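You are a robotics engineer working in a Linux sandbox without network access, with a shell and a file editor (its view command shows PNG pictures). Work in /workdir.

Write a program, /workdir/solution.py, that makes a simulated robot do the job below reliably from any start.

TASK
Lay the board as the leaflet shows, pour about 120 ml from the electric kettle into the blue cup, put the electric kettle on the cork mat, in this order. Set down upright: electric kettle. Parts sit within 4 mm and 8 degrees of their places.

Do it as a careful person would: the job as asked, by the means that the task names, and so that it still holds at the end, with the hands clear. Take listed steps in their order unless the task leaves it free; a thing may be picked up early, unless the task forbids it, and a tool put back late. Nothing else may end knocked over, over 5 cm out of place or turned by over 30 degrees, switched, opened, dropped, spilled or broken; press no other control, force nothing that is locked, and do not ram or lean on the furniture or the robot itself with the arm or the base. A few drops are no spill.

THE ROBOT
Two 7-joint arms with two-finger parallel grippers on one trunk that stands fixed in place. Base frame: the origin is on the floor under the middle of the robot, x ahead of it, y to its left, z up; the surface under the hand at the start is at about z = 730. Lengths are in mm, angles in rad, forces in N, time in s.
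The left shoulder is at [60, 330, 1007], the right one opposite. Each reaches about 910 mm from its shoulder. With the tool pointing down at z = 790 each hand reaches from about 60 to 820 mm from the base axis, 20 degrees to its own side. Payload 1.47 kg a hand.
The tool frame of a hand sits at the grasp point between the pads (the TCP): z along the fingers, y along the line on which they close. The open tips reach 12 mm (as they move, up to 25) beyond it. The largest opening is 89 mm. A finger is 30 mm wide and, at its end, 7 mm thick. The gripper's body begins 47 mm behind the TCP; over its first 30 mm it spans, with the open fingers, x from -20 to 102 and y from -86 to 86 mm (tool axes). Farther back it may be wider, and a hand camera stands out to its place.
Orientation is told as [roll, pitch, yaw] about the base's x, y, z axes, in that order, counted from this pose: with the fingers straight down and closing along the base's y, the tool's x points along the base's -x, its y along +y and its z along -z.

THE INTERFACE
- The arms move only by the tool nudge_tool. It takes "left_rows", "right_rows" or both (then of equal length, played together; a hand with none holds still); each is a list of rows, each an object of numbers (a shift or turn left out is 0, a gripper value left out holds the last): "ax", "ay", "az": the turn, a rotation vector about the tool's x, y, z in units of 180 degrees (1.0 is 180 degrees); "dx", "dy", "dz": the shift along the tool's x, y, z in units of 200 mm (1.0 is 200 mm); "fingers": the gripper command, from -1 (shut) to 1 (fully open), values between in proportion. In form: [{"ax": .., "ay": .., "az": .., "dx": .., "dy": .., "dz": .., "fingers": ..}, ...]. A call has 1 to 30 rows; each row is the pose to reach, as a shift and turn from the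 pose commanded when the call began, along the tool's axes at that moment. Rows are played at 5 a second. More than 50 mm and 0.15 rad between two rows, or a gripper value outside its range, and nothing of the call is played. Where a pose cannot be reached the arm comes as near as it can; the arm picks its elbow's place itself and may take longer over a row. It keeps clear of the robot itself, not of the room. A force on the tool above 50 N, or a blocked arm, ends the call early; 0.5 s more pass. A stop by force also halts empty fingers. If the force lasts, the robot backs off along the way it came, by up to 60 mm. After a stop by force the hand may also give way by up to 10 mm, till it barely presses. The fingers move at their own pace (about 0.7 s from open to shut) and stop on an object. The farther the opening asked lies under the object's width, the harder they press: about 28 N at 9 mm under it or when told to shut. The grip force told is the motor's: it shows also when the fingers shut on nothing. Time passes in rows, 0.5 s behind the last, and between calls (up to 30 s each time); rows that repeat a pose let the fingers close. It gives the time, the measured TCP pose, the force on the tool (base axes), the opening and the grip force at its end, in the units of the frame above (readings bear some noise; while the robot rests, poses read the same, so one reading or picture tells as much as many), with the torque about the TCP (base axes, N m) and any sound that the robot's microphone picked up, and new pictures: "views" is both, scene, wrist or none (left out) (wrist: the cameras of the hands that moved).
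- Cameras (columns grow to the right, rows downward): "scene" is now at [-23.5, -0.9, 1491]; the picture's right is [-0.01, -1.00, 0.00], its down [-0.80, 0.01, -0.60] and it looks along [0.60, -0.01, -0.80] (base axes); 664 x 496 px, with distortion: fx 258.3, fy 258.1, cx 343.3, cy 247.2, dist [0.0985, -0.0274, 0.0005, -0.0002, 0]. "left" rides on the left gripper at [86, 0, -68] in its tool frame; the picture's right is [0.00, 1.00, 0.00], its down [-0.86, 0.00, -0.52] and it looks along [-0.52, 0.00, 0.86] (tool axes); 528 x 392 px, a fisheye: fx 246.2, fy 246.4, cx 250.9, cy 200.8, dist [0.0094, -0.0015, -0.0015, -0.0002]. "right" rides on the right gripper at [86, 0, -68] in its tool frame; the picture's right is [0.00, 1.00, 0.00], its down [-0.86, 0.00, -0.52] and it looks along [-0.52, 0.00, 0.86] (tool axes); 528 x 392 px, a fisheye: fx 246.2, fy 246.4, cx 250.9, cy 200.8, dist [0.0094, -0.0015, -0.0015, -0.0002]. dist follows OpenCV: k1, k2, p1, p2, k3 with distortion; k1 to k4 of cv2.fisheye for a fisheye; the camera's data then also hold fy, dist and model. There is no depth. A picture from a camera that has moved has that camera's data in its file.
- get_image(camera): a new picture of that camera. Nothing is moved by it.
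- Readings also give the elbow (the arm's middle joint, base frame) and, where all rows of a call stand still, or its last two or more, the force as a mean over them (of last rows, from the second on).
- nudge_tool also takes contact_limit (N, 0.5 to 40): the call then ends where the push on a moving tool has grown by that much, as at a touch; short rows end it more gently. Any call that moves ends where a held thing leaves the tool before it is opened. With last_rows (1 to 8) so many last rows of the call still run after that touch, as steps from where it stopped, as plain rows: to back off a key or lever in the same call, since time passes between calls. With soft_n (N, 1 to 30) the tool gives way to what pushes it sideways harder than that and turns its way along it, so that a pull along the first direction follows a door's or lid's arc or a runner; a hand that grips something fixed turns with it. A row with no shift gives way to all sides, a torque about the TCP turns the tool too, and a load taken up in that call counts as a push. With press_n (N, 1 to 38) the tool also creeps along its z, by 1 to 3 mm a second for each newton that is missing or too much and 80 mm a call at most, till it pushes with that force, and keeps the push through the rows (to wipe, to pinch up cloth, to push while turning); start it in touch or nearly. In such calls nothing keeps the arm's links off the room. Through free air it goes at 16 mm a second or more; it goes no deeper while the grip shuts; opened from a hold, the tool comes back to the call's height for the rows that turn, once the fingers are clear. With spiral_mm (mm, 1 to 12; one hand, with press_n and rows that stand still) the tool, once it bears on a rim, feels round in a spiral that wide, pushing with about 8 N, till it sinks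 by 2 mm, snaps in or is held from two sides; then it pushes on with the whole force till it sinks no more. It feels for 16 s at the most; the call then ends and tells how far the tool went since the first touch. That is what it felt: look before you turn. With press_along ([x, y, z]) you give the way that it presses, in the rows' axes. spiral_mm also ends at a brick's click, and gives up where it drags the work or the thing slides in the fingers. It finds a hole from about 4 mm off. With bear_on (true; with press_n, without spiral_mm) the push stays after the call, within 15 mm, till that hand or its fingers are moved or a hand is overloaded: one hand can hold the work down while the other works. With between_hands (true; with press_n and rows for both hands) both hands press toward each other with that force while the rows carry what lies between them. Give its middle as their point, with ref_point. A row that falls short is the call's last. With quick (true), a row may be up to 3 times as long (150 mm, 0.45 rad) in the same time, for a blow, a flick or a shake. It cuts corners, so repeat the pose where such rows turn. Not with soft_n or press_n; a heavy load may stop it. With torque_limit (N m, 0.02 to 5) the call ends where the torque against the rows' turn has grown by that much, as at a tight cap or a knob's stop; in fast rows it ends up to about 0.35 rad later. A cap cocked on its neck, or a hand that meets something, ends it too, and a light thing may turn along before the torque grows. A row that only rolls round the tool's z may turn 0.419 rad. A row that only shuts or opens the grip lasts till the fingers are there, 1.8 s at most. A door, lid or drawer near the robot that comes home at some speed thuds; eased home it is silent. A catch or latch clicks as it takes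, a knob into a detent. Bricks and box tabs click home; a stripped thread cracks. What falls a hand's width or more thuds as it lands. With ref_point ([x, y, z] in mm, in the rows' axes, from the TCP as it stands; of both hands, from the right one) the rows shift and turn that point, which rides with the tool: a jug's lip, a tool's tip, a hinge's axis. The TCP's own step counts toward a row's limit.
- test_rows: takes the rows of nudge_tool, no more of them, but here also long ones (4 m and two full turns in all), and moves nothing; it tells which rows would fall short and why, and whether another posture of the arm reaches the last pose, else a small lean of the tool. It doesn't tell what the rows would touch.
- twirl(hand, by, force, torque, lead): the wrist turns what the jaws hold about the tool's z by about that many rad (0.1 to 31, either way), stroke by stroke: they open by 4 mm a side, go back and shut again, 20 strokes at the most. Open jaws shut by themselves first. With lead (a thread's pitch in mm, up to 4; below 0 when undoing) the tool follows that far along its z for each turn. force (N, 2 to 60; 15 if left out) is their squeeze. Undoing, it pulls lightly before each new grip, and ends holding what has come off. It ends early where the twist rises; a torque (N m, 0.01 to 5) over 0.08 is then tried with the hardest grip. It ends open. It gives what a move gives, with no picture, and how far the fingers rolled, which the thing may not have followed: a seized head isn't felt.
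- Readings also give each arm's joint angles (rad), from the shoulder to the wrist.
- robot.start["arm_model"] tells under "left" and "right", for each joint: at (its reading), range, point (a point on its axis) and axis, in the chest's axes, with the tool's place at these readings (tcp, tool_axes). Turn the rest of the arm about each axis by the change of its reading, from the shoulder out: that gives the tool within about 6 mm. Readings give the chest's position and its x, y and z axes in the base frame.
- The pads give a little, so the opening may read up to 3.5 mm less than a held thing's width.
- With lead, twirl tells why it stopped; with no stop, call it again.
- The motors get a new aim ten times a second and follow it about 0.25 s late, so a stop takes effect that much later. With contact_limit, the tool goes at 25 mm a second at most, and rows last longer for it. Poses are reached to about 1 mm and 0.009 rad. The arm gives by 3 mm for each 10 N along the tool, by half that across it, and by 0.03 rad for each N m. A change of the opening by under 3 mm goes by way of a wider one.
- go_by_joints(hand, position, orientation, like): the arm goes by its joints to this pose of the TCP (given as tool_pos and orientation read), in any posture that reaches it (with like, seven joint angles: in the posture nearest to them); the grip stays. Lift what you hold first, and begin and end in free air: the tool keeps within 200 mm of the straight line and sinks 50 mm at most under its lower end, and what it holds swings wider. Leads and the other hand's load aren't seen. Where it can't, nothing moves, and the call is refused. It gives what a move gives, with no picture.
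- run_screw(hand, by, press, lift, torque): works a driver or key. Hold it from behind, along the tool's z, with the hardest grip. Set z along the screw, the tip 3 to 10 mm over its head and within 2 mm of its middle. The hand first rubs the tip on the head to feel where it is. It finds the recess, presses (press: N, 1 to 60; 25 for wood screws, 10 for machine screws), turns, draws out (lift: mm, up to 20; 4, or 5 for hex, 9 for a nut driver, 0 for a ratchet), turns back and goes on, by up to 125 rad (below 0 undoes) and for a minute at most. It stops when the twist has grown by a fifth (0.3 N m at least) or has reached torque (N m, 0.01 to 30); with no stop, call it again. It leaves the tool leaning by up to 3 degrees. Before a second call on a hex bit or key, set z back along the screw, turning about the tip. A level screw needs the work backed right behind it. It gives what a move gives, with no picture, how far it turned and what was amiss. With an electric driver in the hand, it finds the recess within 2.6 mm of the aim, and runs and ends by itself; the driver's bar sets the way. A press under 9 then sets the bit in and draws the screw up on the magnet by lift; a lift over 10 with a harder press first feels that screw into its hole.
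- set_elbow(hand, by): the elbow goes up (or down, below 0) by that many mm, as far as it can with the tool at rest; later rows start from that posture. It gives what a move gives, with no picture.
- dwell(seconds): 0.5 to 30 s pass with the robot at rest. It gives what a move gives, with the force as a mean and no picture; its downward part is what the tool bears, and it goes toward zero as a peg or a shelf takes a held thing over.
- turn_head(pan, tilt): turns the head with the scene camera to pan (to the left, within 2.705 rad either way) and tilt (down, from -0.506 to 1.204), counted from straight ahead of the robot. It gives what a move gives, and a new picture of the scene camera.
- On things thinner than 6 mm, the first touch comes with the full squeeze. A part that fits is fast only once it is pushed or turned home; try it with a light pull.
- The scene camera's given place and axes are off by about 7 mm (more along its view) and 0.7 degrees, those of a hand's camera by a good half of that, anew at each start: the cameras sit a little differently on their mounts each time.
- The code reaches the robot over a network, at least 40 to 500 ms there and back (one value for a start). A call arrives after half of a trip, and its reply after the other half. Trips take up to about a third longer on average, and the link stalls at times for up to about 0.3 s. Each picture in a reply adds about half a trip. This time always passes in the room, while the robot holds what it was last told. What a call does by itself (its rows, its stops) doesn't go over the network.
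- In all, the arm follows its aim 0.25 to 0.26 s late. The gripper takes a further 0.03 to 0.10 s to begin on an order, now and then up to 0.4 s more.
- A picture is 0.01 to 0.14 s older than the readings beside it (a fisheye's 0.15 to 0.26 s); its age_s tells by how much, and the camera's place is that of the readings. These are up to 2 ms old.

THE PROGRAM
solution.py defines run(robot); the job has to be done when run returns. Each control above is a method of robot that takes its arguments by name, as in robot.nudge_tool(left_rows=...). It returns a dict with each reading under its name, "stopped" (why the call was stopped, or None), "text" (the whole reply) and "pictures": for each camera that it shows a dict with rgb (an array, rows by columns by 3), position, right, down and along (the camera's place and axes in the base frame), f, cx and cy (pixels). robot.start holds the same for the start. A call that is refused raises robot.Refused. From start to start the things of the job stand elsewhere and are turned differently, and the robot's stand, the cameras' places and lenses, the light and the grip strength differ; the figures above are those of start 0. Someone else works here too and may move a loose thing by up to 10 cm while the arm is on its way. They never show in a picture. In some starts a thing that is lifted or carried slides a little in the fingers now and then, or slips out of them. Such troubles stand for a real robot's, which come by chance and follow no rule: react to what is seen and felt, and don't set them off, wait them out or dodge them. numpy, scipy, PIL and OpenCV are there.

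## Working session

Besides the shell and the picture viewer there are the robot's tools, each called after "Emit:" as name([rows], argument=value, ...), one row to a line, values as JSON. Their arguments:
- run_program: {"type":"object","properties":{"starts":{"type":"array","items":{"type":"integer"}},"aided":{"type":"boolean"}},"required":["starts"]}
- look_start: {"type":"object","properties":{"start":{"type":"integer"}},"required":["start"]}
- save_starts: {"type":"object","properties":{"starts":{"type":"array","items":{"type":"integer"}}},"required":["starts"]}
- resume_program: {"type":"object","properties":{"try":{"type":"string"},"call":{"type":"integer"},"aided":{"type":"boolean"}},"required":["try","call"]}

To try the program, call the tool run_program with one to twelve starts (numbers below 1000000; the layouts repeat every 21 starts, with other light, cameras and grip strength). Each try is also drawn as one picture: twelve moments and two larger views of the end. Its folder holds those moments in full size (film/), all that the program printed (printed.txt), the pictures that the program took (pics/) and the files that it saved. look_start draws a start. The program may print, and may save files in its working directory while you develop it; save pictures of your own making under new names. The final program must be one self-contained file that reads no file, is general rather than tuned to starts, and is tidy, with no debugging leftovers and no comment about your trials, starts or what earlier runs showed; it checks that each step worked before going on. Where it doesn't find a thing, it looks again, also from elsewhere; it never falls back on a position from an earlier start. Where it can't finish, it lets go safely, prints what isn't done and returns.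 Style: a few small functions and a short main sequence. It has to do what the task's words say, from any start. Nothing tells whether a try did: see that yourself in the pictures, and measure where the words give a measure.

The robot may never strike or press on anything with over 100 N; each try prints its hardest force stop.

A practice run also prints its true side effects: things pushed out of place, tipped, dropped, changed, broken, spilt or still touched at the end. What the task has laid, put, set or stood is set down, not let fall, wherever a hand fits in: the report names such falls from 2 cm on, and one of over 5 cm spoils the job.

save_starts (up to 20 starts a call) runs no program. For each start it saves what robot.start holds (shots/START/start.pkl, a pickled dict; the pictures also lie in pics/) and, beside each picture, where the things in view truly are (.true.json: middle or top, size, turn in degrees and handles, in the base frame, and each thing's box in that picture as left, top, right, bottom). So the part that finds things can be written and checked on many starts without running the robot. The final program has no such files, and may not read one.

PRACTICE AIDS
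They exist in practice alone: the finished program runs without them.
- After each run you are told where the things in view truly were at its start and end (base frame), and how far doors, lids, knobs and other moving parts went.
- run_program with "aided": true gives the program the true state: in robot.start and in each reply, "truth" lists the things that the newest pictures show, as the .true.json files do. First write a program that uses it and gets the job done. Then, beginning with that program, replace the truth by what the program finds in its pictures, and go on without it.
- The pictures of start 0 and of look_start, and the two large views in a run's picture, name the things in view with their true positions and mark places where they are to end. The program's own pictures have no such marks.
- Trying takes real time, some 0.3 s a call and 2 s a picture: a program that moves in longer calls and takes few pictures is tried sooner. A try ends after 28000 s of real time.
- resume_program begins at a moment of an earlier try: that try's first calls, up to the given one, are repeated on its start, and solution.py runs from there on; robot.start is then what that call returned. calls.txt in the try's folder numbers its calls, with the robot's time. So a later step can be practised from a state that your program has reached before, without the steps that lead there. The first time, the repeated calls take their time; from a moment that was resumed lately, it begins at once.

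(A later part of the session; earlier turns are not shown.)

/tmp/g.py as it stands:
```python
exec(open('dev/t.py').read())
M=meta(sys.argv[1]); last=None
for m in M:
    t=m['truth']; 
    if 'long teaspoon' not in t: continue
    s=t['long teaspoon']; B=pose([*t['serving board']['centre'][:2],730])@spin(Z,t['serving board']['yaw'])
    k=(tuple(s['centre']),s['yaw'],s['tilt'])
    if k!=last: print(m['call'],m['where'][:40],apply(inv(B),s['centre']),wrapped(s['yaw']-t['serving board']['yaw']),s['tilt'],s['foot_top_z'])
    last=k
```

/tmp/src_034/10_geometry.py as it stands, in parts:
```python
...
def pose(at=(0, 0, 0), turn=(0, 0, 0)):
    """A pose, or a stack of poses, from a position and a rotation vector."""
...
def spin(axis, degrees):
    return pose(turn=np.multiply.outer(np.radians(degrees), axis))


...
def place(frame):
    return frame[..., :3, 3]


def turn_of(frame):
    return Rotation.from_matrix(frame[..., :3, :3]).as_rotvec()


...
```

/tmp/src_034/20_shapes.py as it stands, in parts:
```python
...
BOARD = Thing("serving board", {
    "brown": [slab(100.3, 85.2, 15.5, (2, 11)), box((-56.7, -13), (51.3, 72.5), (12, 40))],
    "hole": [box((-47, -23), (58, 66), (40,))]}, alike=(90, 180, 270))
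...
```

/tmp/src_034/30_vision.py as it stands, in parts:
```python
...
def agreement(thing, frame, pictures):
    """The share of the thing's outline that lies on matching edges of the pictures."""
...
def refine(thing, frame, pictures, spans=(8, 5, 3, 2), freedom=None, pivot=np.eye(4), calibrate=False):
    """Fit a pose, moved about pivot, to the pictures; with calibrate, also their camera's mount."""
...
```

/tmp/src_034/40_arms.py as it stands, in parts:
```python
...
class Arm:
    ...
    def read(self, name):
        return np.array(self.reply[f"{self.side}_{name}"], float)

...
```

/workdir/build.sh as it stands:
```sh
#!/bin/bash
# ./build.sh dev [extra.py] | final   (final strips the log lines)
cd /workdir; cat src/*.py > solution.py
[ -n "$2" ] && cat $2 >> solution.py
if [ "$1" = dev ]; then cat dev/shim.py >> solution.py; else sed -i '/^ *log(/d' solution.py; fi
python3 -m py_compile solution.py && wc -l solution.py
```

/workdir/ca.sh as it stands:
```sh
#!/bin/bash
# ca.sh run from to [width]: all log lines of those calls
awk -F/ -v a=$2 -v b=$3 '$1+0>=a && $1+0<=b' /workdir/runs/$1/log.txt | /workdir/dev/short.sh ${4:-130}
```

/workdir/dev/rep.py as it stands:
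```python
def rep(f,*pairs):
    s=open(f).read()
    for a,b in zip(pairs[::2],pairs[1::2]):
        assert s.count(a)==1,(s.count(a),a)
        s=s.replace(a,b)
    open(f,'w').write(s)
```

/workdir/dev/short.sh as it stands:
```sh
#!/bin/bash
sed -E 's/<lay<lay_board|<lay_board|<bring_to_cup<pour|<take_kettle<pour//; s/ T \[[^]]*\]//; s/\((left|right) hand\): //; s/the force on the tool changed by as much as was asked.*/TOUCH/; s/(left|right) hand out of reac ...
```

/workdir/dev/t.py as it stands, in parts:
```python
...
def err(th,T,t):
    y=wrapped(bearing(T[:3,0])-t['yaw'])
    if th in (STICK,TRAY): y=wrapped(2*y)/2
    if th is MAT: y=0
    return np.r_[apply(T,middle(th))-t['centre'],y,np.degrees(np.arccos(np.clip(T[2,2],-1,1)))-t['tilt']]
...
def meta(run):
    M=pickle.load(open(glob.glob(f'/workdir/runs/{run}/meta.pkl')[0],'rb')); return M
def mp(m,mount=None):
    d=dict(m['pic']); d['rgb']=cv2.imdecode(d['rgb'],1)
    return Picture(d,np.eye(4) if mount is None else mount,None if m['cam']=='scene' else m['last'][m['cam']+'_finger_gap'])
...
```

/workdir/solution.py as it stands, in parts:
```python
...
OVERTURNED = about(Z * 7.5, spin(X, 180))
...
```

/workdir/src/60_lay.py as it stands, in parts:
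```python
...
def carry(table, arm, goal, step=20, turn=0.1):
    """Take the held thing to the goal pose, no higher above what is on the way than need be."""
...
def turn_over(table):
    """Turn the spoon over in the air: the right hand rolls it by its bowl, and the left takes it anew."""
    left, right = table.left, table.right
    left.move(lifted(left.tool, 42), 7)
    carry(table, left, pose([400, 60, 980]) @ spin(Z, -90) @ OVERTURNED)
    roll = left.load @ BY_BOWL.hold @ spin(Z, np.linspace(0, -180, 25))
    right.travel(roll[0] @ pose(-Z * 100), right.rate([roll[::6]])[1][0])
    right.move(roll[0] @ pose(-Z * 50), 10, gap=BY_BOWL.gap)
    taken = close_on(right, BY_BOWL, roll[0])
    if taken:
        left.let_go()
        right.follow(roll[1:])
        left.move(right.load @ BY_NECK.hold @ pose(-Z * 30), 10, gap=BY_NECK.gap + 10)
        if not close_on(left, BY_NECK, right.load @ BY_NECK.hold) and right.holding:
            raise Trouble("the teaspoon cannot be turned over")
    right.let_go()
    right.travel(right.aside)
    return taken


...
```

```bash
cd /workdir; for r in 037_start134 038_start133; do grep -E '  grasp |grip<close_on|seated.*teas|left the tool' runs/$r/log.txt | head -24 | ./dev/short.sh 150; python3 /tmp/g.py $r; done
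```

```text
31/320 seated? teaspoon [-11.8 -8.9 -1.7] [14.7 34.9] q0.41
39/335 grasp teaspoon 30 6.727174611575157 39.05434304350351 [-0. -0.2 -1.] [-40. 6.3 25.2]
50/352 . nu l [328. 195.3 760.4] F [0.6 -0.3 1.] g 8.4 22.0 grip<close_on<seize<lay<_lay
70/385 seated? teaspoon [2.4 -0.2 3.1] [2.7 14.6] q0.77
78/400 grasp teaspoon 28 0.6055972608353628 24.0 [-0. 0. -1.] [12. -0. 33.]
91/420 . nu l [351.1 72.6 772.9] F [-0.9 0.9 2.8] g 6.4 21.7 grip<close_on<seize<lay<_lay
112/454 seated? teaspoon [1.3 -1.9 2.9] [2.6 0.6] q0.76
120/469 grasp teaspoon 36 0.5896539911623325 14.0 [-0. 0. -1.] [5. -0. 30.5]
133/490 . nu l [342.2 76. 772.6] F [0.3 -0.7 -0.1] g 6.9 21.8 grip<close_on<seize<lay<_lay
152/523 seated? teaspoon [0.5 -0.9 2.6] [1.4 0.3] q0.72
4 survey<_lay [ 40.49 -74.04  14.  ] 113.0 17 [726.0, 763.0]
54 look<_look2<set_in_place<lay<_lay [66.91  2.14 40.  ] 92.0 11 [758.0, 782.0]
64 look<_look2<circle<circle_board<first_mi [67.68  0.95 19.  ] 91.0 13 [739.0, 760.0]
95 look<_look2<set_in_place<lay<_lay [68.09  2.91 43.  ] 90.0 3 [765.0, 781.0]
106 look<_look2<circle<circle_board<first_mi [69.07  2.7  19.  ] 91.0 5 [741.0, 758.0]
137 look<_look2<set_in_place<lay<_lay [69.84  1.51 40.  ] 90.0 4 [762.0, 779.0]
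146 look<_look2<circle<circle_board<first_mi [68.86  1.72 19.  ] 90.0 5 [741.0, 758.0]
51/326 seated? teaspoon [-6.1 13.2 -4.6] [14.7 3.3] q0.11
59/341 grasp teaspoon 10 0.4337262179413639 53.985807089598296 [0. 0. 1.] [-55. -0. -18.]
80/372 grasp teaspoon 10 0.9485754637222602 52.62975857568178 [0. 0. 1.] [-30. -0. -18.]
101/405 grasp teaspoon 10 2.2483176423853033 55.0111233383546 [0. 0. 1.] [5. -0. -11.]
113/421 . nu l [354.5 141.2 756.] F [0. 1.1 2.9] g 6.7 26.8 grip<close_on<seize<lay<_lay
115/424 ! nu l [355.2 141. 797.3] F [0.7 -0.3 -0.3] g 0.0 20.2 carry<turn_over<lay<_lay row 1 the held thing left the tool; the commanded pose is now 
138/464 seated? teaspoon [-5. 12.9 -1.6] [13.9 6.5] q0.10
145/477 grasp teaspoon 10 1.7798675077319421 56.43451365725135 [0. 0. 1.] [5. -0. -11.]
156/494 . nu l [361.3 140.5 755.8] F [-0.6 0.3 6.2] g 6.8 27.4 grip<close_on<seize<lay<_lay
165/512 . nu r [398.5 -1.4 985.8] F [-0.6 -0.6 0.2] g 28.3 27.0 grip<close_on<turn_over<lay<_lay
174/528 . nu l [398.7 66.3 1003.7] F [0.9 0.2 0.8] g 7.3 27.9 grip<close_on<turn_over<lay<_lay
197/575 seated? teaspoon [-2.1 -2.9 -1.8] [3.7 2.8] q0.78
205/590 grasp teaspoon 36 0.3870776950748228 14.0 [0. 0. -1.] [5. 0. 30.5]
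218/607 . nu l [352.5 64.2 771.1] F [-0.5 -0.4 7.2] g 6.6 27.6 grip<close_on<seize<lay<_lay
239/642 seated? teaspoon [-0.7 -0.1 0.5] [0.7 3.3] q0.76
4 survey<_lay [128.26 -40.06   8.  ] 57.0 176 [726.0, 750.0]
132 look<_look2<circle<circle_board<first_mi [123.71 -45.46   8.  ] 58.0 176 [726.0, 750.0]
182 look<_look2<set_in_place<lay<_lay [67.95  1.17 40.  ] 93.0 6 [760.0, 781.0]
191 look<_look2<circle<circle_board<first_mi [68.16  3.4  19.  ] 92.0 5 [741.0, 758.0]
222 look<_look2<set_in_place<lay<_lay [70.7   1.81 43.  ] 91.0 2 [765.0, 781.0]
233 look<_look2<circle<circle_board<first_mi [70.17  0.96 19.  ] 90.0 5 [741.0, 758.0]
```

```bash
cd /workdir && ./ca.sh 038_start133 113 131 170 | head -30; ./ca.sh 038_start133 1 51 150 | grep -E 'refine|search' | head -40
```

```text
113/421 . nu l [354.5 141.2 756.] F [0. 1.1 2.9] g 6.7 26.8 grip<close_on<seize<lay<_lay
114/423 . nu l [355.1 140.8 797.5] F [0.4 -0.8 -0.4] g 0.0 20.6 turn_over<lay<_lay
115/424 ! nu l [355.2 141. 797.3] F [0.7 -0.3 -0.3] g 0.0 20.2 carry<turn_over<lay<_lay row 1 the held thing left the tool; the commanded pose is now the
116/424 !REFUSED go_by_joints it found no way there; nothing moved travel<turn_over<lay<_lay
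117/429 ! nu r [257.7 -133.2 1080.2] F [-0.2 0.4 -0.1] g 88.8 0.0 travel<turn_over<lay<_lay ["OOR: row 13 (row 13: the arm would meet the robot's body; short by 22.0 mm a
118/430 ! nu r [257.7 -133.2 1080.7] F [0.4 -0.2 0.1] g 88.8 0.0 travel<turn_over<lay<_lay ["OOR: row 1 (row 1: the arm would meet the robot's body; short by 34.0 mm and 
119/431 ! nu r [257.8 -132.8 1080.9] F [-0.5 0.3 -0.4] g 54.9 0.1 turn_over<lay<_lay ["OOR: row 1 (row 1: the arm would meet the robot's body; short by 10.0 mm and 0.017 
120/432 ! nu r [257.8 -132.8 1080.9] F [-0.3 0.9 0.4] g 54.9 0.2 close_on<turn_over<lay<_lay ["OOR: row 1 (row 1: the arm would meet the robot's body; short by 5.0 mm and
121/432 . nu r [256.1 -132.3 1080.9] F [0.1 -0.3 0.2] g 54.9 0.0 close_on<turn_over<lay<_lay
122/434 . nu r [256.3 -132.4 1080.7] F [0.7 0.3 -0.7] g 54.9 0.1 grip<let_go<turn_over<lay<_lay
123/436 . nu r [196.5 -133.8 1124.4] F [0.3 0.6 -0.1] g 54.9 0.1 let_go<turn_over<lay<_lay
124/438 . go r [330.8 -480.2 1149.4] F [-0.3 -0.6 0.3] g 54.9 0.0 travel<turn_over<lay<_lay
125/440 . nu l [356.2 141.5 838.1] F [0. -0.1 0.7] g 0.0 20.4 set_in_place<lay<_lay
126/442 . nu l [355.9 141.3 838.5] F [0.1 -0.6 0.7] g 18.9 0.0 grip<let_go<set_in_place<lay<_lay
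127/444 . nu l [349.9 144. 913.9] F [0.3 -1. 0.3] g 18.9 0.0 let_go<set_in_place<lay<_lay
128/446 . nu l [349.3 144.7 948.2] F [-0.3 0.8 -0.6] g 18.9 0.0 travel<circle<circle_board<first_misplaced<lay
129/450 . go l [405.5 12.2 950.4] F [-0.2 0.9 -0.3] g 18.9 0.0 travel<circle<circle_board<first_misplaced<lay<_lay
130/451 . nu l [404.3 12.4 908.4] F [-0.1 0.6 0.9] g 18.9 0.0 travel<circle<circle_board<first_misplaced<lay
131/453 . nu l [404.6 12.6 908.2] F [0.6 -0.7 0.3] g 89.0 0.1 grip<circle<circle_board<first_misplaced<lay<_lay
4/240 search crockery board pic 0 q 0.84 [6.6 1.4 0. -0. 0.] <lambda><survey<_lay
4/240 search blue cup pic 0 q 0.86 [10.3 4.4 -8. 0.4 0.] <lambda><survey<_lay
4/240 search cork mat pic 0 q 0.98 [1.3 9.9 0. 0. 0.] <lambda><survey<_lay
4/240 search kettle pic 0 q 0.95 [-4.6 8. 0.5 -0.5 0.] <lambda><survey<_lay
21/272 refine serving board pic 7 q 0.67 [1. -0. 0. 0.8 0.] fit<calibrate<_lay
21/272 refine serving board pic 7 q 0.60 [1. -0.1 0. -179.4 0.] fit<calibrate<_lay
21/272 refine serving board pic 7 q 0.67 [1. -0. 0. 0.8 0.] fit<calibrate<_lay
21/272 refine serving board pic 7 q 0.60 [1. -0.1 0. -179.4 0.] fit<calibrate<_lay
21/272 refine serving board pic 7 q 0.67 [1. -0. 0. 0.8 0.] fit<calibrate<_lay
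21/272 refine serving board pic 7 q 0.60 [1. -0.1 0. -179.4 0.] fit<calibrate<_lay
21/272 refine serving board pic 7 q 0.67 [1. -0. 0. 0.8 0.] fit<calibrate<_lay
41/310 refine serving board pic 15 q 0.66 [1.8 0.1 0. 2.3 0.] fit<calibrate<_lay
41/310 refine serving board pic 15 q 0.59 [1.7 -0. 0. -178.2 0.] fit<calibrate<_lay
41/310 refine serving board pic 15 q 0.66 [1.8 0.1 0. 2.3 0.] fit<calibrate<_lay
41/310 refine serving board pic 15 q 0.59 [1.7 -0. 0. -178.2 0.] fit<calibrate<_lay
41/310 refine serving board pic 15 q 0.66 [1.8 0.1 0. 2.3 0.] fit<calibrate<_lay
41/310 refine serving board pic 15 q 0.59 [1.7 -0. 0. -178.2 0.] fit<calibrate<_lay
41/310 refine serving board pic 15 q 0.66 [1.7 0.1 0. 2.3 0.] fit<calibrate<_lay
51/326 refine serving board pic 19 q 0.65 [1.4 -0. 0. 2.3 0.] track<first_misplaced<_lay
51/326 refine drink stick pic 19 q 0.72 [2.5 -1.6 -0.1 3.3 0.8] first_misplaced<_lay
51/326 refine teaspoon pic 19 q 0.11 [-10.1 -58.9 6.7 35.6 -172.7] first_misplaced<_lay
```

```bash
cd /workdir && for r in runs/034_* runs/033_*; do echo -n "$(basename $r) $(grep -c 'fit<calibrate' $r/log.txt) "; grep -E 'calibrate' $r/log.txt | grep refine | tail -1 | ./dev/short.sh 100; done; cat > /tmp/h.py <<'E'
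exec(open('dev/t.py').read())
for run,a in (('038_start133',1),('038_start133',9),('033_start133',None),('034_start131',None),('034_start120',None),('034_start124',None),('034_start127',None),('034_start128',None),('034_start129',None)):
    M=meta(run); mount=np.eye(4)
    if a is None: a=[i for i,m in enumerate(M) if m['cam']=='left'][0]
    P=[mp(m,mount) for m in M[a:a+7]]; t=M[a+6]['truth']['serving board']
    B=pose([*t['centre'][:2],730])@spin(Z,t['yaw'])
    f,q=refine(BOARD,B,P,(12,8,5,3,2,2),calibrate=True)
    print(run,err(BOARD,f,t),place(mount),np.degrees(turn_of(mount)),np.array([agreement(BOARD,f,[p]) for p in P]))
E
python3 /tmp/h.py
```

```text
034_start120 7 20/45 refine serving board pic 7 q 0.93 [-0.7 0.4 0. 0.9 0.] fit<calibrate
034_start124 7 20/38 refine serving board pic 7 q 0.86 [-0.4 0.2 0. 0.8 0.] fit<calibrate
034_start127 7 20/38 refine serving board pic 7 q 0.93 [0.8 0.3 0. 0.7 0.] fit<calibrate
034_start128 7 20/45 refine serving board pic 7 q 0.90 [1. 0.9 0. -0.4 0.] fit<calibrate
034_start129 7 20/47 refine serving board pic 7 q 0.93 [0.7 0.1 0. 0.5 0.] fit<calibrate
034_start131 7 20/42 refine serving board pic 7 q 0.96 [0.2 0.7 0. 0.3 0.] fit<calibrate
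033_start126 0 20/37 refine serving board pic 7 q 0.93 [-0.3 0.7 0. 1.6 0.] calibrate
033_start127 0 20/38 refine serving board pic 7 q 0.92 [0.9 0.4 0. 0.1 0.] calibrate
033_start128 0 20/44 refine serving board pic 7 q 0.92 [1. 0.4 0. 0.5 0.] calibrate
033_start129 0 20/46 refine serving board pic 7 q 0.94 [0.7 0.2 0. 0.5 0.] calibrate
033_start130 0 21/43 refine serving board pic 8 q 0.95 [-0.3 -0.8 0. -1. 0.] calibrate
033_start131 0 56/105 refine serving board pic 21 q 0.36 [-14.4 -16.5 0. 89.2 0.] calibrate
033_start132 0 20/42 refine serving board pic 7 q 0.92 [1. -0.4 0. 0.5 0.] calibrate
033_start133 0 20/42 refine serving board pic 7 q 0.90 [1.3 -0.3 0. 1.1 0.] calibrate
033_start134 0 20/44 refine serving board pic 7 q 0.92 [1.3 -0.1 0. 0.2 0.] calibrate
038_start133 [ 1.01 -0.03  0.    0.77  0.  ] [-2.03  1.4  -0.3 ] [-0.14  0.69 -0.22] [0.77 0.59 0.69 0.54 0.75 0.64 0.72]
038_start133 [1.75 0.14 0.   2.26 0.  ] [-5.23  1.95  0.05] [-0.01  1.62 -1.36] [0.76 0.6  0.64 0.57 0.75 0.59 0.72]
033_start133 [ 1.25 -0.28  0.    1.06  0.  ] [-4.39  2.11  0.3 ] [ 0.08  1.28 -0.5 ] [1.   0.93 0.92 0.82 0.83 0.83 0.99]
034_start131 [0.23 0.68 0.   0.25 0.  ] [ -0.9   -0.52 -11.27] [-0.07  0.49 -0.13] [0.98 0.96 0.91 0.98 0.94 0.94 0.98]
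034_start120 [-0.65  0.37  0.    0.9   0.  ] [-5.66 -3.19  3.23] [-0.3   0.8  -0.28] [1.   0.92 0.89 0.98 0.9  0.92 0.93]
034_start124 [-0.37  0.23  0.    0.75  0.  ] [-1.81  1.1   3.44] [-0.6   0.24 -0.37] [0.95 0.9  0.89 0.82 0.77 0.81 0.92]
034_start127 [0.77 0.32 0.   0.74 0.  ] [-1.67 -0.19  7.02] [ 0.05  0.29 -0.13] [1.   1.   0.98 0.99 0.75 0.82 0.94]
034_start128 [ 0.95  0.92  0.   -0.34  0.  ] [ 1.23  4.14 -7.18] [ 0.23 -0.43  0.25] [0.99 0.88 0.89 0.93 0.84 0.84 0.97]
034_start129 [0.66 0.11 0.   0.44 0.  ] [  0.08  -2.07 -11.63] [-0.46  0.27 -0.03] [0.99 1.   0.84 0.99 0.82 0.88 0.99]
```

```bash
cd /workdir && cat > /tmp/e.py <<'E'
exec(open('dev/rep.py').read())
rep('src/60_lay.py',
'''    carry(table, left, pose([400, 60, 980]) @ spin(Z, -90) @ OVERTURNED)
''','''    if not (left.holding and carry(table, left, pose([400, 60, 980]) @ spin(Z, -90) @ OVERTURNED)):
        return False
''')
E
python3 /tmp/e.py && ./build.sh final && awk 'length>120 {print FILENAME": "FNR": "length}' solution.py; python3 -m pyflakes solution.py 2>&1 | head; grep -n -iE 'log\(|truth|open\(|start [0-9]|run 0|trial' solution.py; cp solution.py /tmp/final_039.py
```

```text
1396 solution.py
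python3.13: No module named pyflakes
217:        red, green, blue = np.log(self.rgb + 4).transpose(2, 0, 1)
```

Emit:
run_program(starts=[210,211,212,213,214,215,216,217,218,219,220])

```text
start 210: the program ran to its end; ended at 529 s after 306 calls; force stops 0; side effects: none; picture: runs/039_start210/film.png
truly, at the start (base frame, mm): serving board middle [466.0, -33.0, 750.0], turned 116.0 degrees; drink stick middle [402.0, 264.0, 790.0], turned -101.0 degrees; long teaspoon middle [434.0, 171.0, 757.0], turned -11.0 degrees; blue cup middle [560.0, 329.0, 774.0], turned 48.0 degrees; electric kettle middle [729.0, -495.0, 831.0], turned -6.0 degrees; cork mat middle [467.0, -287.0, 734.0], turned 84.0 degrees
truly, at the end (base frame, mm): serving board middle [465.0, -33.0, 750.0], turned 116.0 degrees; drink stick middle [425.0, -91.0, 794.0], turned 116.0 degrees; long teaspoon middle [436.0, 30.0, 749.0], turned -154.0 degrees; blue cup middle [498.0, -39.0, 778.0], turned 116.0 degrees; electric kettle middle [494.0, -312.0, 839.0], turned -43.0 degrees; cork mat middle [467.0, -286.0, 734.0], turned 84.0 degrees; kettle lid middle [468.0, -288.0, 932.0], turned to -0.0 degrees (shut 0.0, open 82.0); kettle switch middle [536.0, -350.0, 937.0], turned to 0.0 degrees (shut 0.0, open 14.0)
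truly, parts that move: kettle lid turns from 0 (shut) to 82 (open) degrees: -0 at the start, -0 to -0 on the way, -0 at the end; kettle switch turns from 0 (shut) to 14 (open) degrees: -0 at the start, -0 to -0 on the way, 0 at the end

start 211: the program ran to its end; ended at 509 s after 271 calls; force stops 0; side effects: none; picture: runs/039_start211/film.png
truly, at the start (base frame, mm): serving board middle [448.0, 48.0, 750.0], turned -88.0 degrees; drink stick middle [343.0, 316.0, 790.0], turned -90.0 degrees; long teaspoon middle [394.0, 231.0, 757.0], turned 0.0 degrees; blue cup middle [547.0, 304.0, 766.0], turned -91.0 degrees; electric kettle middle [672.0, -479.0, 831.0], turned -119.0 degrees; cork mat middle [379.0, -207.0, 734.0], turned 73.0 degrees; crockery board middle [393.0, 316.0, 748.0], turned -90.0 degrees; cup middle [664.0, -117.0, 767.0], turned -86.0 degrees
truly, at the end (base frame, mm): serving board middle [448.0, 48.0, 750.0], turned -88.0 degrees; drink stick middle [509.0, 85.0, 794.0], turned -88.0 degrees; long teaspoon middle [451.0, -22.0, 749.0], turned 1.0 degrees; blue cup middle [423.0, 68.0, 778.0], turned -88.0 degrees; electric kettle middle [407.0, -232.0, 839.0], turned -45.0 degrees; cork mat middle [379.0, -207.0, 734.0], turned 73.0 degrees; kettle switch middle [447.0, -272.0, 937.0], turned to 0.0 degrees (shut 0.0, open 14.0); kettle lid middle [383.0, -208.0, 932.0], turned to -0.0 degrees (shut 0.0, open 82.0)
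truly, parts that move: kettle switch turns from 0 (shut) to 14 (open) degrees: -0 at the start, -0 to -0 on the way, 0 at the end; kettle lid turns from 0 (shut) to 82 (open) degrees: -0 at the start, -0 to -0 on the way, -0 at the end

start 212: the program ran to its end; ended at 544 s after 323 calls; force stops 0; side effects: none; picture: runs/039_start212/film.png
truly, at the start (base frame, mm): serving board middle [354.0, -79.0, 750.0], turned 144.0 degrees; drink stick middle [337.0, 193.0, 790.0], turned -83.0 degrees; long teaspoon middle [398.0, 114.0, 757.0], turned 7.0 degrees; blue cup middle [476.0, 299.0, 774.0], turned -124.0 degrees; electric kettle middle [684.0, -465.0, 831.0], turned -50.0 degrees; cork mat middle [349.0, -404.0, 734.0], turned 67.0 degrees; crockery board middle [387.0, 199.0, 748.0], turned -83.0 degrees; cup middle [614.0, -167.0, 767.0], turned -86.0 degrees; saucer middle [613.0, -150.0, 741.0], turned -90.0 degrees; silver sachet middle [587.0, -2.0, 733.0]
truly, at the end (base frame, mm): serving board middle [354.0, -79.0, 750.0], turned 144.0 degrees; drink stick middle [347.0, -150.0, 794.0], turned 145.0 degrees; long teaspoon middle [298.0, -38.0, 749.0], turned -126.0 degrees; blue cup middle [388.0, -70.0, 778.0], turned 144.0 degrees; electric kettle middle [375.0, -428.0, 839.0], turned -44.0 degrees; cork mat middle [349.0, -403.0, 734.0], turned 67.0 degrees; kettle switch middle [416.0, -467.0, 937.0], turned to 0.0 degrees (shut 0.0, open 14.0); kettle lid middle [350.0, -403.0, 932.0], turned to -0.0 degrees (shut 0.0, open 82.0)
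truly, parts that move: kettle lid turns from 0 (shut) to 82 (open) degrees: -0 at the start, -0 to -0 on the way, -0 at the end; kettle switch turns from 0 (shut) to 14 (open) degrees: -0 at the start, -0 to -0 on the way, 0 at the end

start 213: the program ran to its end; ended at 611 s after 318 calls; force stops 0; side effects: none; picture: runs/039_start213/film.png
truly, at the start (base frame, mm): serving board middle [490.0, 9.0, 750.0], turned 99.0 degrees; drink stick middle [379.0, 293.0, 790.0], turned -77.0 degrees; long teaspoon middle [446.0, 221.0, 757.0], turned 13.0 degrees; blue cup middle [604.0, 304.0, 766.0], turned 57.0 degrees; electric kettle middle [791.0, -350.0, 831.0], turned 105.0 degrees; cork mat middle [452.0, -306.0, 734.0], turned 151.0 degrees
truly, at the end (base frame, mm): serving board middle [490.0, 10.0, 750.0], turned 99.0 degrees; drink stick middle [435.0, -34.0, 794.0], turned 100.0 degrees; long teaspoon middle [479.0, 80.0, 749.0], turned -170.0 degrees; blue cup middle [519.0, -6.0, 778.0], turned 99.0 degrees; electric kettle middle [479.0, -329.0, 839.0], turned -46.0 degrees; cork mat middle [451.0, -306.0, 734.0], turned 151.0 degrees; kettle switch middle [519.0, -369.0, 937.0], turned to 0.0 degrees (shut 0.0, open 14.0); kettle lid middle [455.0, -303.0, 932.0], turned to -0.0 degrees (shut 0.0, open 82.0)
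truly, parts that move: kettle switch turns from 0 (shut) to 14 (open) degrees: -0 at the start, -0 to -0 on the way, 0 at the end; kettle lid turns from 0 (shut) to 82 (open) degrees: -0 at the start, -0 to -0 on the way, -0 at the end

start 214: the program ran to its end; ended at 505 s after 303 calls; force stops 0; side effects: none; picture: runs/039_start214/film.png
truly, at the start (base frame, mm): serving board middle [393.0, -37.0, 750.0], turned -174.0 degrees; drink stick middle [375.0, 202.0, 790.0], turned -91.0 degrees; long teaspoon middle [424.0, 117.0, 757.0], turned -1.0 degrees; blue cup middle [504.0, 302.0, 774.0], turned 150.0 degrees; electric kettle middle [706.0, -466.0, 831.0], turned -4.0 degrees; cork mat middle [420.0, -324.0, 734.0], turned -52.0 degrees; crockery board middle [425.0, 202.0, 748.0], turned -91.0 degrees
truly, at the end (base frame, mm): serving board middle [393.0, -37.0, 750.0], turned -174.0 degrees; drink stick middle [434.0, -95.0, 794.0], turned -174.0 degrees; long teaspoon middle [324.0, -44.0, 749.0], turned -84.0 degrees; blue cup middle [410.0, -9.0, 778.0], turned -176.0 degrees; electric kettle middle [442.0, -354.0, 839.0], turned -41.0 degrees; cork mat middle [420.0, -324.0, 734.0], turned -52.0 degrees; kettle switch middle [485.0, -391.0, 937.0], turned to 0.0 degrees (shut 0.0, open 14.0); kettle lid middle [416.0, -330.0, 932.0], turned to -0.0 degrees (shut 0.0, open 82.0)
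truly, parts that move: kettle lid turns from 0 (shut) to 82 (open) degrees: -0 at the start, -0 to -0 on the way, -0 at the end; kettle switch turns from 0 (shut) to 14 (open) degrees: -0 at the start, -0 to -0 on the way, 0 at the end

start 215: the program ran to its end; ended at 734 s after 467 calls; force stops 1, the hardest at 50 N; side effects: none; picture: runs/039_start215/film.png
truly, at the start (base frame, mm): serving board middle [399.0, -81.0, 750.0], turned 167.0 degrees; drink stick middle [279.0, 231.0, 790.0], turned -74.0 degrees; long teaspoon middle [351.0, 163.0, 757.0], turned 16.0 degrees; blue cup middle [359.0, 324.0, 774.0], turned 148.0 degrees; electric kettle middle [769.0, -395.0, 831.0], turned -101.0 degrees; cork mat middle [461.0, -377.0, 734.0], turned 22.0 degrees; crockery board middle [327.0, 245.0, 748.0], turned -74.0 degrees; silver sachet middle [587.0, -2.0, 733.0]
truly, at the end (base frame, mm): serving board middle [399.0, -81.0, 750.0], turned 167.0 degrees; drink stick middle [420.0, -148.0, 794.0], turned 167.0 degrees; long teaspoon middle [331.0, -67.0, 749.0], turned -102.0 degrees; blue cup middle [424.0, -63.0, 778.0], turned 167.0 degrees; electric kettle middle [490.0, -402.0, 839.0], turned -44.0 degrees; cork mat middle [461.0, -376.0, 734.0], turned 22.0 degrees; kettle lid middle [465.0, -377.0, 932.0], turned to -0.0 degrees (shut 0.0, open 82.0); kettle switch middle [531.0, -441.0, 937.0], turned to 0.0 degrees (shut 0.0, open 14.0)
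truly, parts that move: kettle lid turns from 0 (shut) to 82 (open) degrees: -0 at the start, -0 to -0 on the way, -0 at the end; kettle switch turns from 0 (shut) to 14 (open) degrees: 0 at the start, 0 to 0 on the way, 0 at the end

start 216: the program ran to its end; ended at 613 s after 331 calls; force stops 0; side effects: none; picture: runs/039_start216/film.png
truly, at the start (base frame, mm): serving board middle [411.0, 57.0, 750.0], turned -177.0 degrees; drink stick middle [327.0, 371.0, 790.0], turned -90.0 degrees; long teaspoon middle [378.0, 286.0, 757.0], turned 0.0 degrees; blue cup middle [485.0, 459.0, 772.0], turned -93.0 degrees; electric kettle middle [765.0, -399.0, 831.0], turned 70.0 degrees; cork mat middle [457.0, -323.0, 734.0], turned 53.0 degrees; cup middle [664.0, -67.0, 767.0], turned -86.0 degrees; saucer middle [663.0, -50.0, 741.0], turned -90.0 degrees; silver sachet middle [637.0, 98.0, 733.0]
truly, at the end (base frame, mm): serving board middle [411.0, 56.0, 750.0], turned -177.0 degrees; drink stick middle [448.0, -4.0, 794.0], turned -178.0 degrees; long teaspoon middle [340.0, 52.0, 749.0], turned -88.0 degrees; blue cup middle [430.0, 83.0, 778.0], turned -177.0 degrees; electric kettle middle [485.0, -345.0, 839.0], turned -44.0 degrees; cork mat middle [457.0, -323.0, 734.0], turned 53.0 degrees; kettle lid middle [460.0, -321.0, 932.0], turned to -0.0 degrees (shut 0.0, open 82.0); kettle switch middle [525.0, -385.0, 937.0], turned to 0.0 degrees (shut 0.0, open 14.0); crockery board middle [377.0, 371.0, 748.0], turned -90.0 degrees
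truly, parts that move: kettle switch turns from 0 (shut) to 14 (open) degrees: -0 at the start, -0 to -0 on the way, 0 at the end; kettle lid turns from 0 (shut) to 82 (open) degrees: -0 at the start, -0 to -0 on the way, -0 at the end

start 217: the program ran to its end; ended at 546 s after 337 calls; force stops 0; side effects: none; picture: runs/039_start217/film.png
truly, at the start (base frame, mm): serving board middle [395.0, 11.0, 750.0], turned 122.0 degrees; drink stick middle [311.0, 285.0, 790.0], turned -85.0 degrees; long teaspoon middle [369.0, 205.0, 757.0], turned 5.0 degrees; blue cup middle [314.0, 394.0, 774.0], turned 20.0 degrees; electric kettle middle [601.0, -349.0, 831.0], turned -85.0 degrees; cork mat middle [312.0, -258.0, 734.0], turned -17.0 degrees; crockery board middle [361.0, 290.0, 748.0], turned -85.0 degrees; kettle lid middle [598.0, -314.0, 924.0], turned to -0.0 degrees (shut 0.0, open 82.0); cup middle [614.0, -117.0, 767.0], turned -86.0 degrees
truly, at the end (base frame, mm): serving board middle [395.0, 11.0, 750.0], turned 122.0 degrees; drink stick middle [361.0, -50.0, 794.0], turned 122.0 degrees; long teaspoon middle [357.0, 69.0, 749.0], turned -147.0 degrees; blue cup middle [428.0, 7.0, 778.0], turned 122.0 degrees; electric kettle middle [337.0, -283.0, 839.0], turned -46.0 degrees; cork mat middle [312.0, -257.0, 734.0], turned -17.0 degrees; kettle switch middle [377.0, -324.0, 937.0], turned to 0.0 degrees (shut 0.0, open 14.0); kettle lid middle [313.0, -258.0, 932.0], turned to -0.0 degrees (shut 0.0, open 82.0)
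truly, parts that move: kettle lid turns from 0 (shut) to 82 (open) degrees: -0 at the start, -0 to -0 on the way, -0 at the end; kettle switch turns from 0 (shut) to 14 (open) degrees: -0 at the start, -0 to -0 on the way, 0 at the end

start 218: the program ran to its end; ended at 709 s after 389 calls; force stops 0; side effects: none; picture: runs/039_start218/film.png
truly, at the start (base frame, mm): serving board middle [407.0, 96.0, 750.0], turned -167.0 degrees; drink stick middle [351.0, 359.0, 790.0], turned -90.0 degrees; long teaspoon middle [401.0, 274.0, 757.0], turned 0.0 degrees; blue cup middle [551.0, 412.0, 766.0], turned 75.0 degrees; electric kettle middle [726.0, -322.0, 831.0], turned 71.0 degrees; cork mat middle [445.0, -201.0, 734.0], turned -59.0 degrees; cup middle [664.0, -67.0, 767.0], turned -86.0 degrees; kettle switch middle [743.0, -269.0, 929.0], turned to -0.0 degrees (shut 0.0, open 14.0); saucer middle [663.0, -50.0, 741.0], turned -90.0 degrees; silver sachet middle [637.0, 98.0, 733.0]
truly, at the end (base frame, mm): serving board middle [407.0, 96.0, 750.0], turned -167.0 degrees; drink stick middle [455.0, 44.0, 794.0], turned -166.0 degrees; long teaspoon middle [340.0, 79.0, 749.0], turned -77.0 degrees; blue cup middle [421.0, 124.0, 778.0], turned -168.0 degrees; electric kettle middle [472.0, -227.0, 839.0], turned -45.0 degrees; cork mat middle [445.0, -201.0, 734.0], turned -59.0 degrees; kettle switch middle [512.0, -267.0, 937.0], turned to 0.0 degrees (shut 0.0, open 14.0); kettle lid middle [448.0, -202.0, 932.0], turned to -0.0 degrees (shut 0.0, open 82.0); crockery board middle [401.0, 359.0, 748.0], turned -90.0 degrees
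truly, parts that move: kettle switch turns from 0 (shut) to 14 (open) degrees: -0 at the start, -0 to -0 on the way, 0 at the end; kettle lid turns from 0 (shut) to 82 (open) degrees: -0 at the start, -0 to -0 on the way, -0 at the end

start 219: the program ran to its end; ended at 537 s after 298 calls; force stops 0; side effects: none; picture: runs/039_start219/film.png
truly, at the start (base frame, mm): serving board middle [367.0, -1.0, 750.0], turned -156.0 degrees; drink stick middle [281.0, 301.0, 790.0], turned -92.0 degrees; long teaspoon middle [327.0, 214.0, 757.0], turned -2.0 degrees; blue cup middle [383.0, 408.0, 774.0], turned -157.0 degrees; electric kettle middle [658.0, -373.0, 831.0], turned 29.0 degrees; cork mat middle [370.0, -283.0, 734.0], turned -61.0 degrees; cup middle [614.0, -117.0, 767.0], turned -86.0 degrees; kettle lid middle [627.0, -389.0, 924.0], turned to -0.0 degrees (shut 0.0, open 82.0); saucer middle [613.0, -100.0, 741.0], turned -90.0 degrees; silver sachet middle [587.0, 48.0, 733.0]; kettle switch middle [708.0, -346.0, 929.0], turned to -0.0 degrees (shut 0.0, open 14.0)
truly, at the end (base frame, mm): serving board middle [367.0, -1.0, 750.0], turned -156.0 degrees; drink stick middle [423.0, -44.0, 794.0], turned -157.0 degrees; long teaspoon middle [304.0, -28.0, 749.0], turned -67.0 degrees; blue cup middle [376.0, 29.0, 778.0], turned -155.0 degrees; electric kettle middle [399.0, -306.0, 839.0], turned -44.0 degrees; cork mat middle [370.0, -283.0, 734.0], turned -62.0 degrees; kettle switch middle [440.0, -346.0, 937.0], turned to 0.0 degrees (shut 0.0, open 14.0); kettle lid middle [374.0, -282.0, 932.0], turned to -0.0 degrees (shut 0.0, open 82.0)
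truly, parts that move: kettle lid turns from 0 (shut) to 82 (open) degrees: -0 at the start, -0 to -0 on the way, -0 at the end; kettle switch turns from 0 (shut) to 14 (open) degrees: -0 at the start, -0 to -0 on the way, 0 at the end

start 220: the program ran to its end; ended at 491 s after 283 calls; force stops 0; side effects: none; picture: runs/039_start220/film.png
truly, at the start (base frame, mm): serving board middle [450.0, -29.0, 750.0], turned -89.0 degrees; drink stick middle [378.0, 267.0, 790.0], turned -93.0 degrees; long teaspoon middle [422.0, 179.0, 757.0], turned -3.0 degrees; blue cup middle [533.0, 274.0, 773.0], turned -155.0 degrees; electric kettle middle [693.0, -431.0, 831.0], turned -87.0 degrees; cork mat middle [387.0, -272.0, 734.0], turned -157.0 degrees; crockery board middle [428.0, 264.0, 748.0], turned -93.0 degrees
truly, at the end (base frame, mm): serving board middle [450.0, -29.0, 750.0], turned -89.0 degrees; drink stick middle [511.0, 6.0, 794.0], turned -89.0 degrees; long teaspoon middle [451.0, -100.0, 749.0], turned 2.0 degrees; blue cup middle [424.0, -9.0, 778.0], turned -89.0 degrees; electric kettle middle [414.0, -298.0, 839.0], turned -46.0 degrees; cork mat middle [387.0, -272.0, 734.0], turned -157.0 degrees; kettle switch middle [453.0, -339.0, 937.0], turned to 0.0 degrees (shut 0.0, open 14.0); kettle lid middle [390.0, -272.0, 932.0], turned to -0.0 degrees (shut 0.0, open 82.0)
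truly, parts that move: kettle switch turns from 0 (shut) to 14 (open) degrees: -0 at the start, -0 to -0 on the way, 0 at the end; kettle lid turns from 0 (shut) to 82 (open) degrees: -0 at the start, -0 to -0 on the way, -0 at the end
```

```bash
cd /workdir; ls runs/039_start215 runs/039_start215/film; ls runs/039_start215/pics | wc -l; ls runs/039_start215/pics | head -8; cat runs/039_start215/printed.txt; head -c 600 runs/039_start215/calls.txt; echo; grep -n -iE 'stop|force' runs/039_start215/calls.txt | cut -c1-200 | head -30
```

```text
runs/039_start215:
calls.txt
film
film.png
pics
printed.txt
solution.py

runs/039_start215/film:
00_0s.png
01_27s.png
02_67s.png
03_93s.png
04_135s.png
05_174s.png
06_246s.png
07_308s.png
08_428s.png
09_534s.png
10_698s.png
11_734s.png
288
000_left.json
000_left.png
000_right.json
000_right.png
000_scene.json
000_scene.png
003_scene.json
003_scene.png
1 1.8 s go_by_joints
2 3.2 s go_by_joints
3 4.4 s turn_head
4 13.4 s go_by_joints
5 14.4 s nudge_tool
6 14.4 s get_image
7 17.9 s nudge_tool
8 18.0 s get_image
9 21.5 s nudge_tool
10 21.6 s get_image
11 25.1 s nudge_tool
12 25.1 s get_image
13 27.3 s nudge_tool
14 29.5 s go_by_joints
15 30.9 s nudge_tool
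16 30.9 s get_image
17 34.4 s nudge_tool
18 34.5 s get_image
19 38.0 s nudge_tool
20 38.1 s get_image
21 41.9 s nudge_tool
22 44.5 s go_by_joints
23 45.3 s nudge_tool
24 45.3 s get_image
25 48.9 s nudge_tool
26 48.9 s get_image
27 52.4 s nudge_tool
28 52.5 s get_image
29 54.7 s nudge_tool
30 5
```

View /workdir/runs/039_start215/film.png

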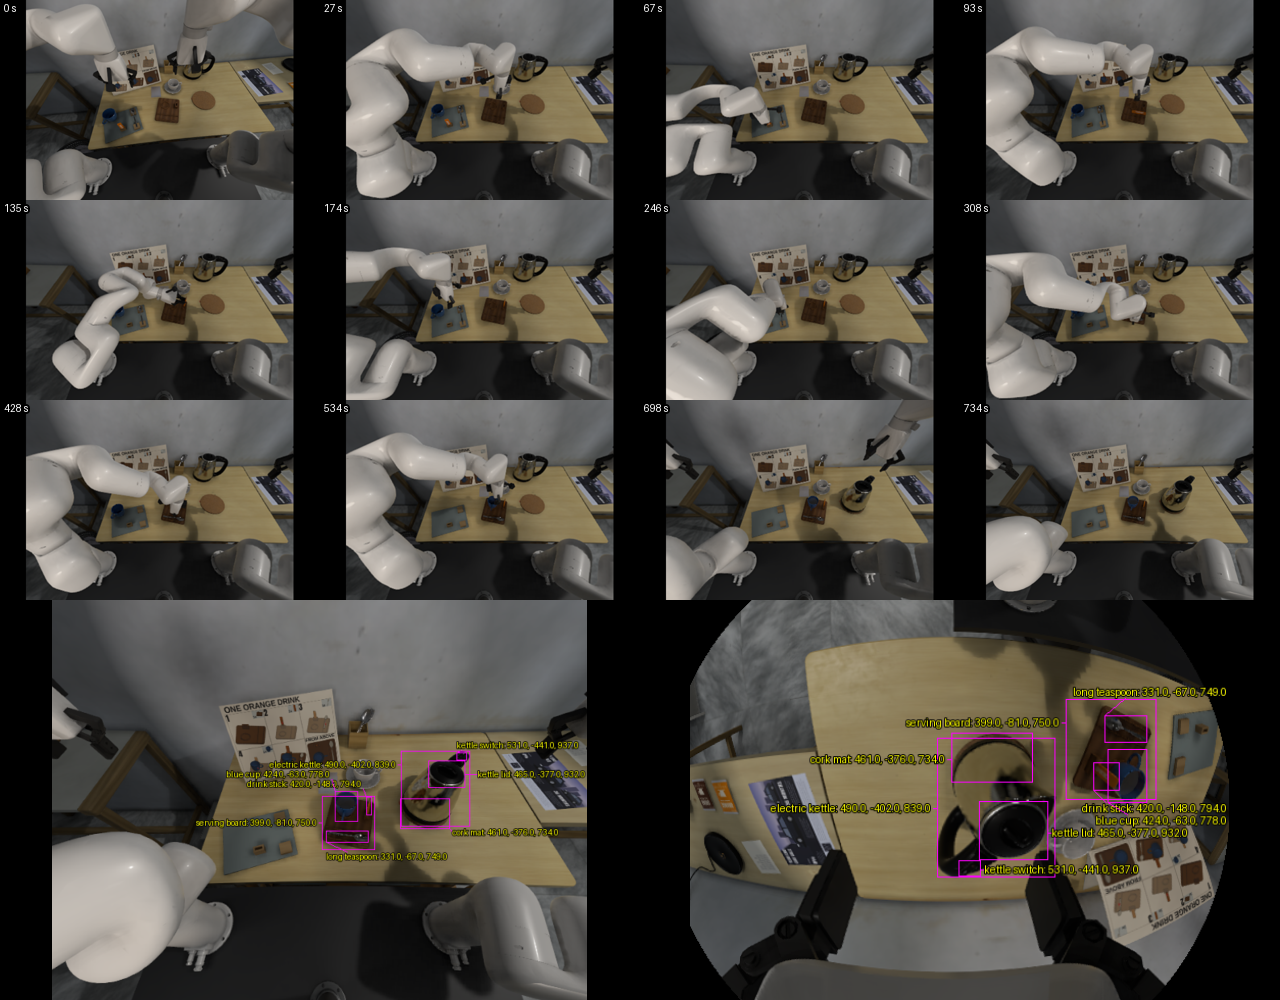

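```bash
cd /workdir && cat > dev/pm.py <<'E'
import sys,glob,cv2,numpy as np,os
run,a,b=sys.argv[1],int(sys.argv[2]),int(sys.argv[3]); sc=float(sys.argv[4]) if len(sys.argv)>4 else .42
ims=[]
for f in sorted(glob.glob(f'/workdir/runs/{run}/pics/*.png')):
    n=int(os.path.basename(f)[:3])
    if a<=n<=b:
        im=cv2.resize(np.uint8(255*(cv2.imread(f)/255)**.7),(int(528*sc),int(392*sc)),interpolation=cv2.INTER_AREA); cv2.putText(im,str(n),(2,14),0,.5,(0,255,255),1); ims.append(im)
cols=int(1600/(528*sc)); h,w=ims[0].shape[:2]; W=np.zeros((h*-(-len(ims)//cols),w*cols,3),np.uint8)
for k,i in enumerate(ims): W[k//cols*h:k//cols*h+h,k%cols*w:k%cols*w+w]=i
cv2.imwrite('/tmp/a.png',W)
E
python3 dev/pm.py 039_start215 28 215; cat runs/039_start215/pics/028_left.json | tr -d ' \n' | cut -c1-600
```

```text
cat: runs/039_start215/pics/028_left.json: No such file or directory
```

View /tmp/a.png

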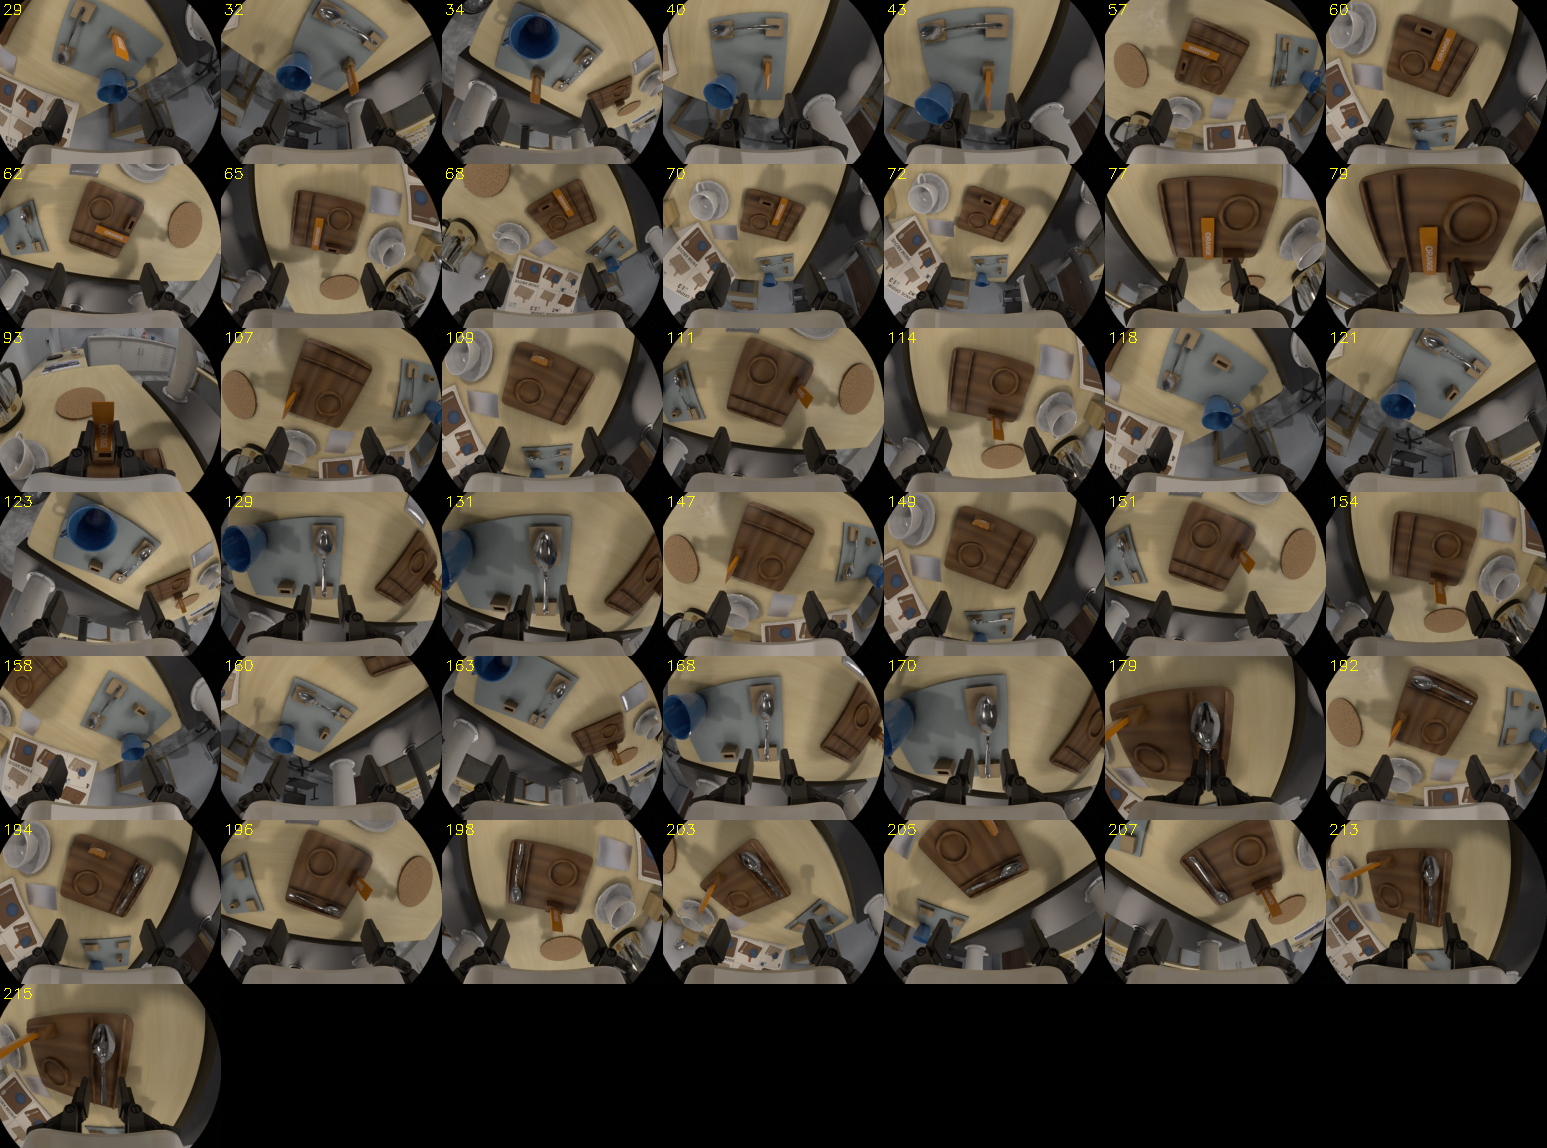

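```bash
cd /workdir && python3 dev/pm.py 039_start215 216 380; cat runs/039_start215/pics/029_left.json | tr -d ' \n' | cut -c1-600
```

```text
{"position":[242.4,156.5,958.8],"right":[-0.706,0.7082,0.0009],"down":[0.4847,0.4823,0.7298],"along":[0.5163,0.5157,-0.6837],"f":246.2,"cx":250.9,"cy":200.8,"fy":246.4,"dist":[0.0094,-0.0015,-0.0015,-0.0002],"model":"fisheye","age_s":0.169}
```

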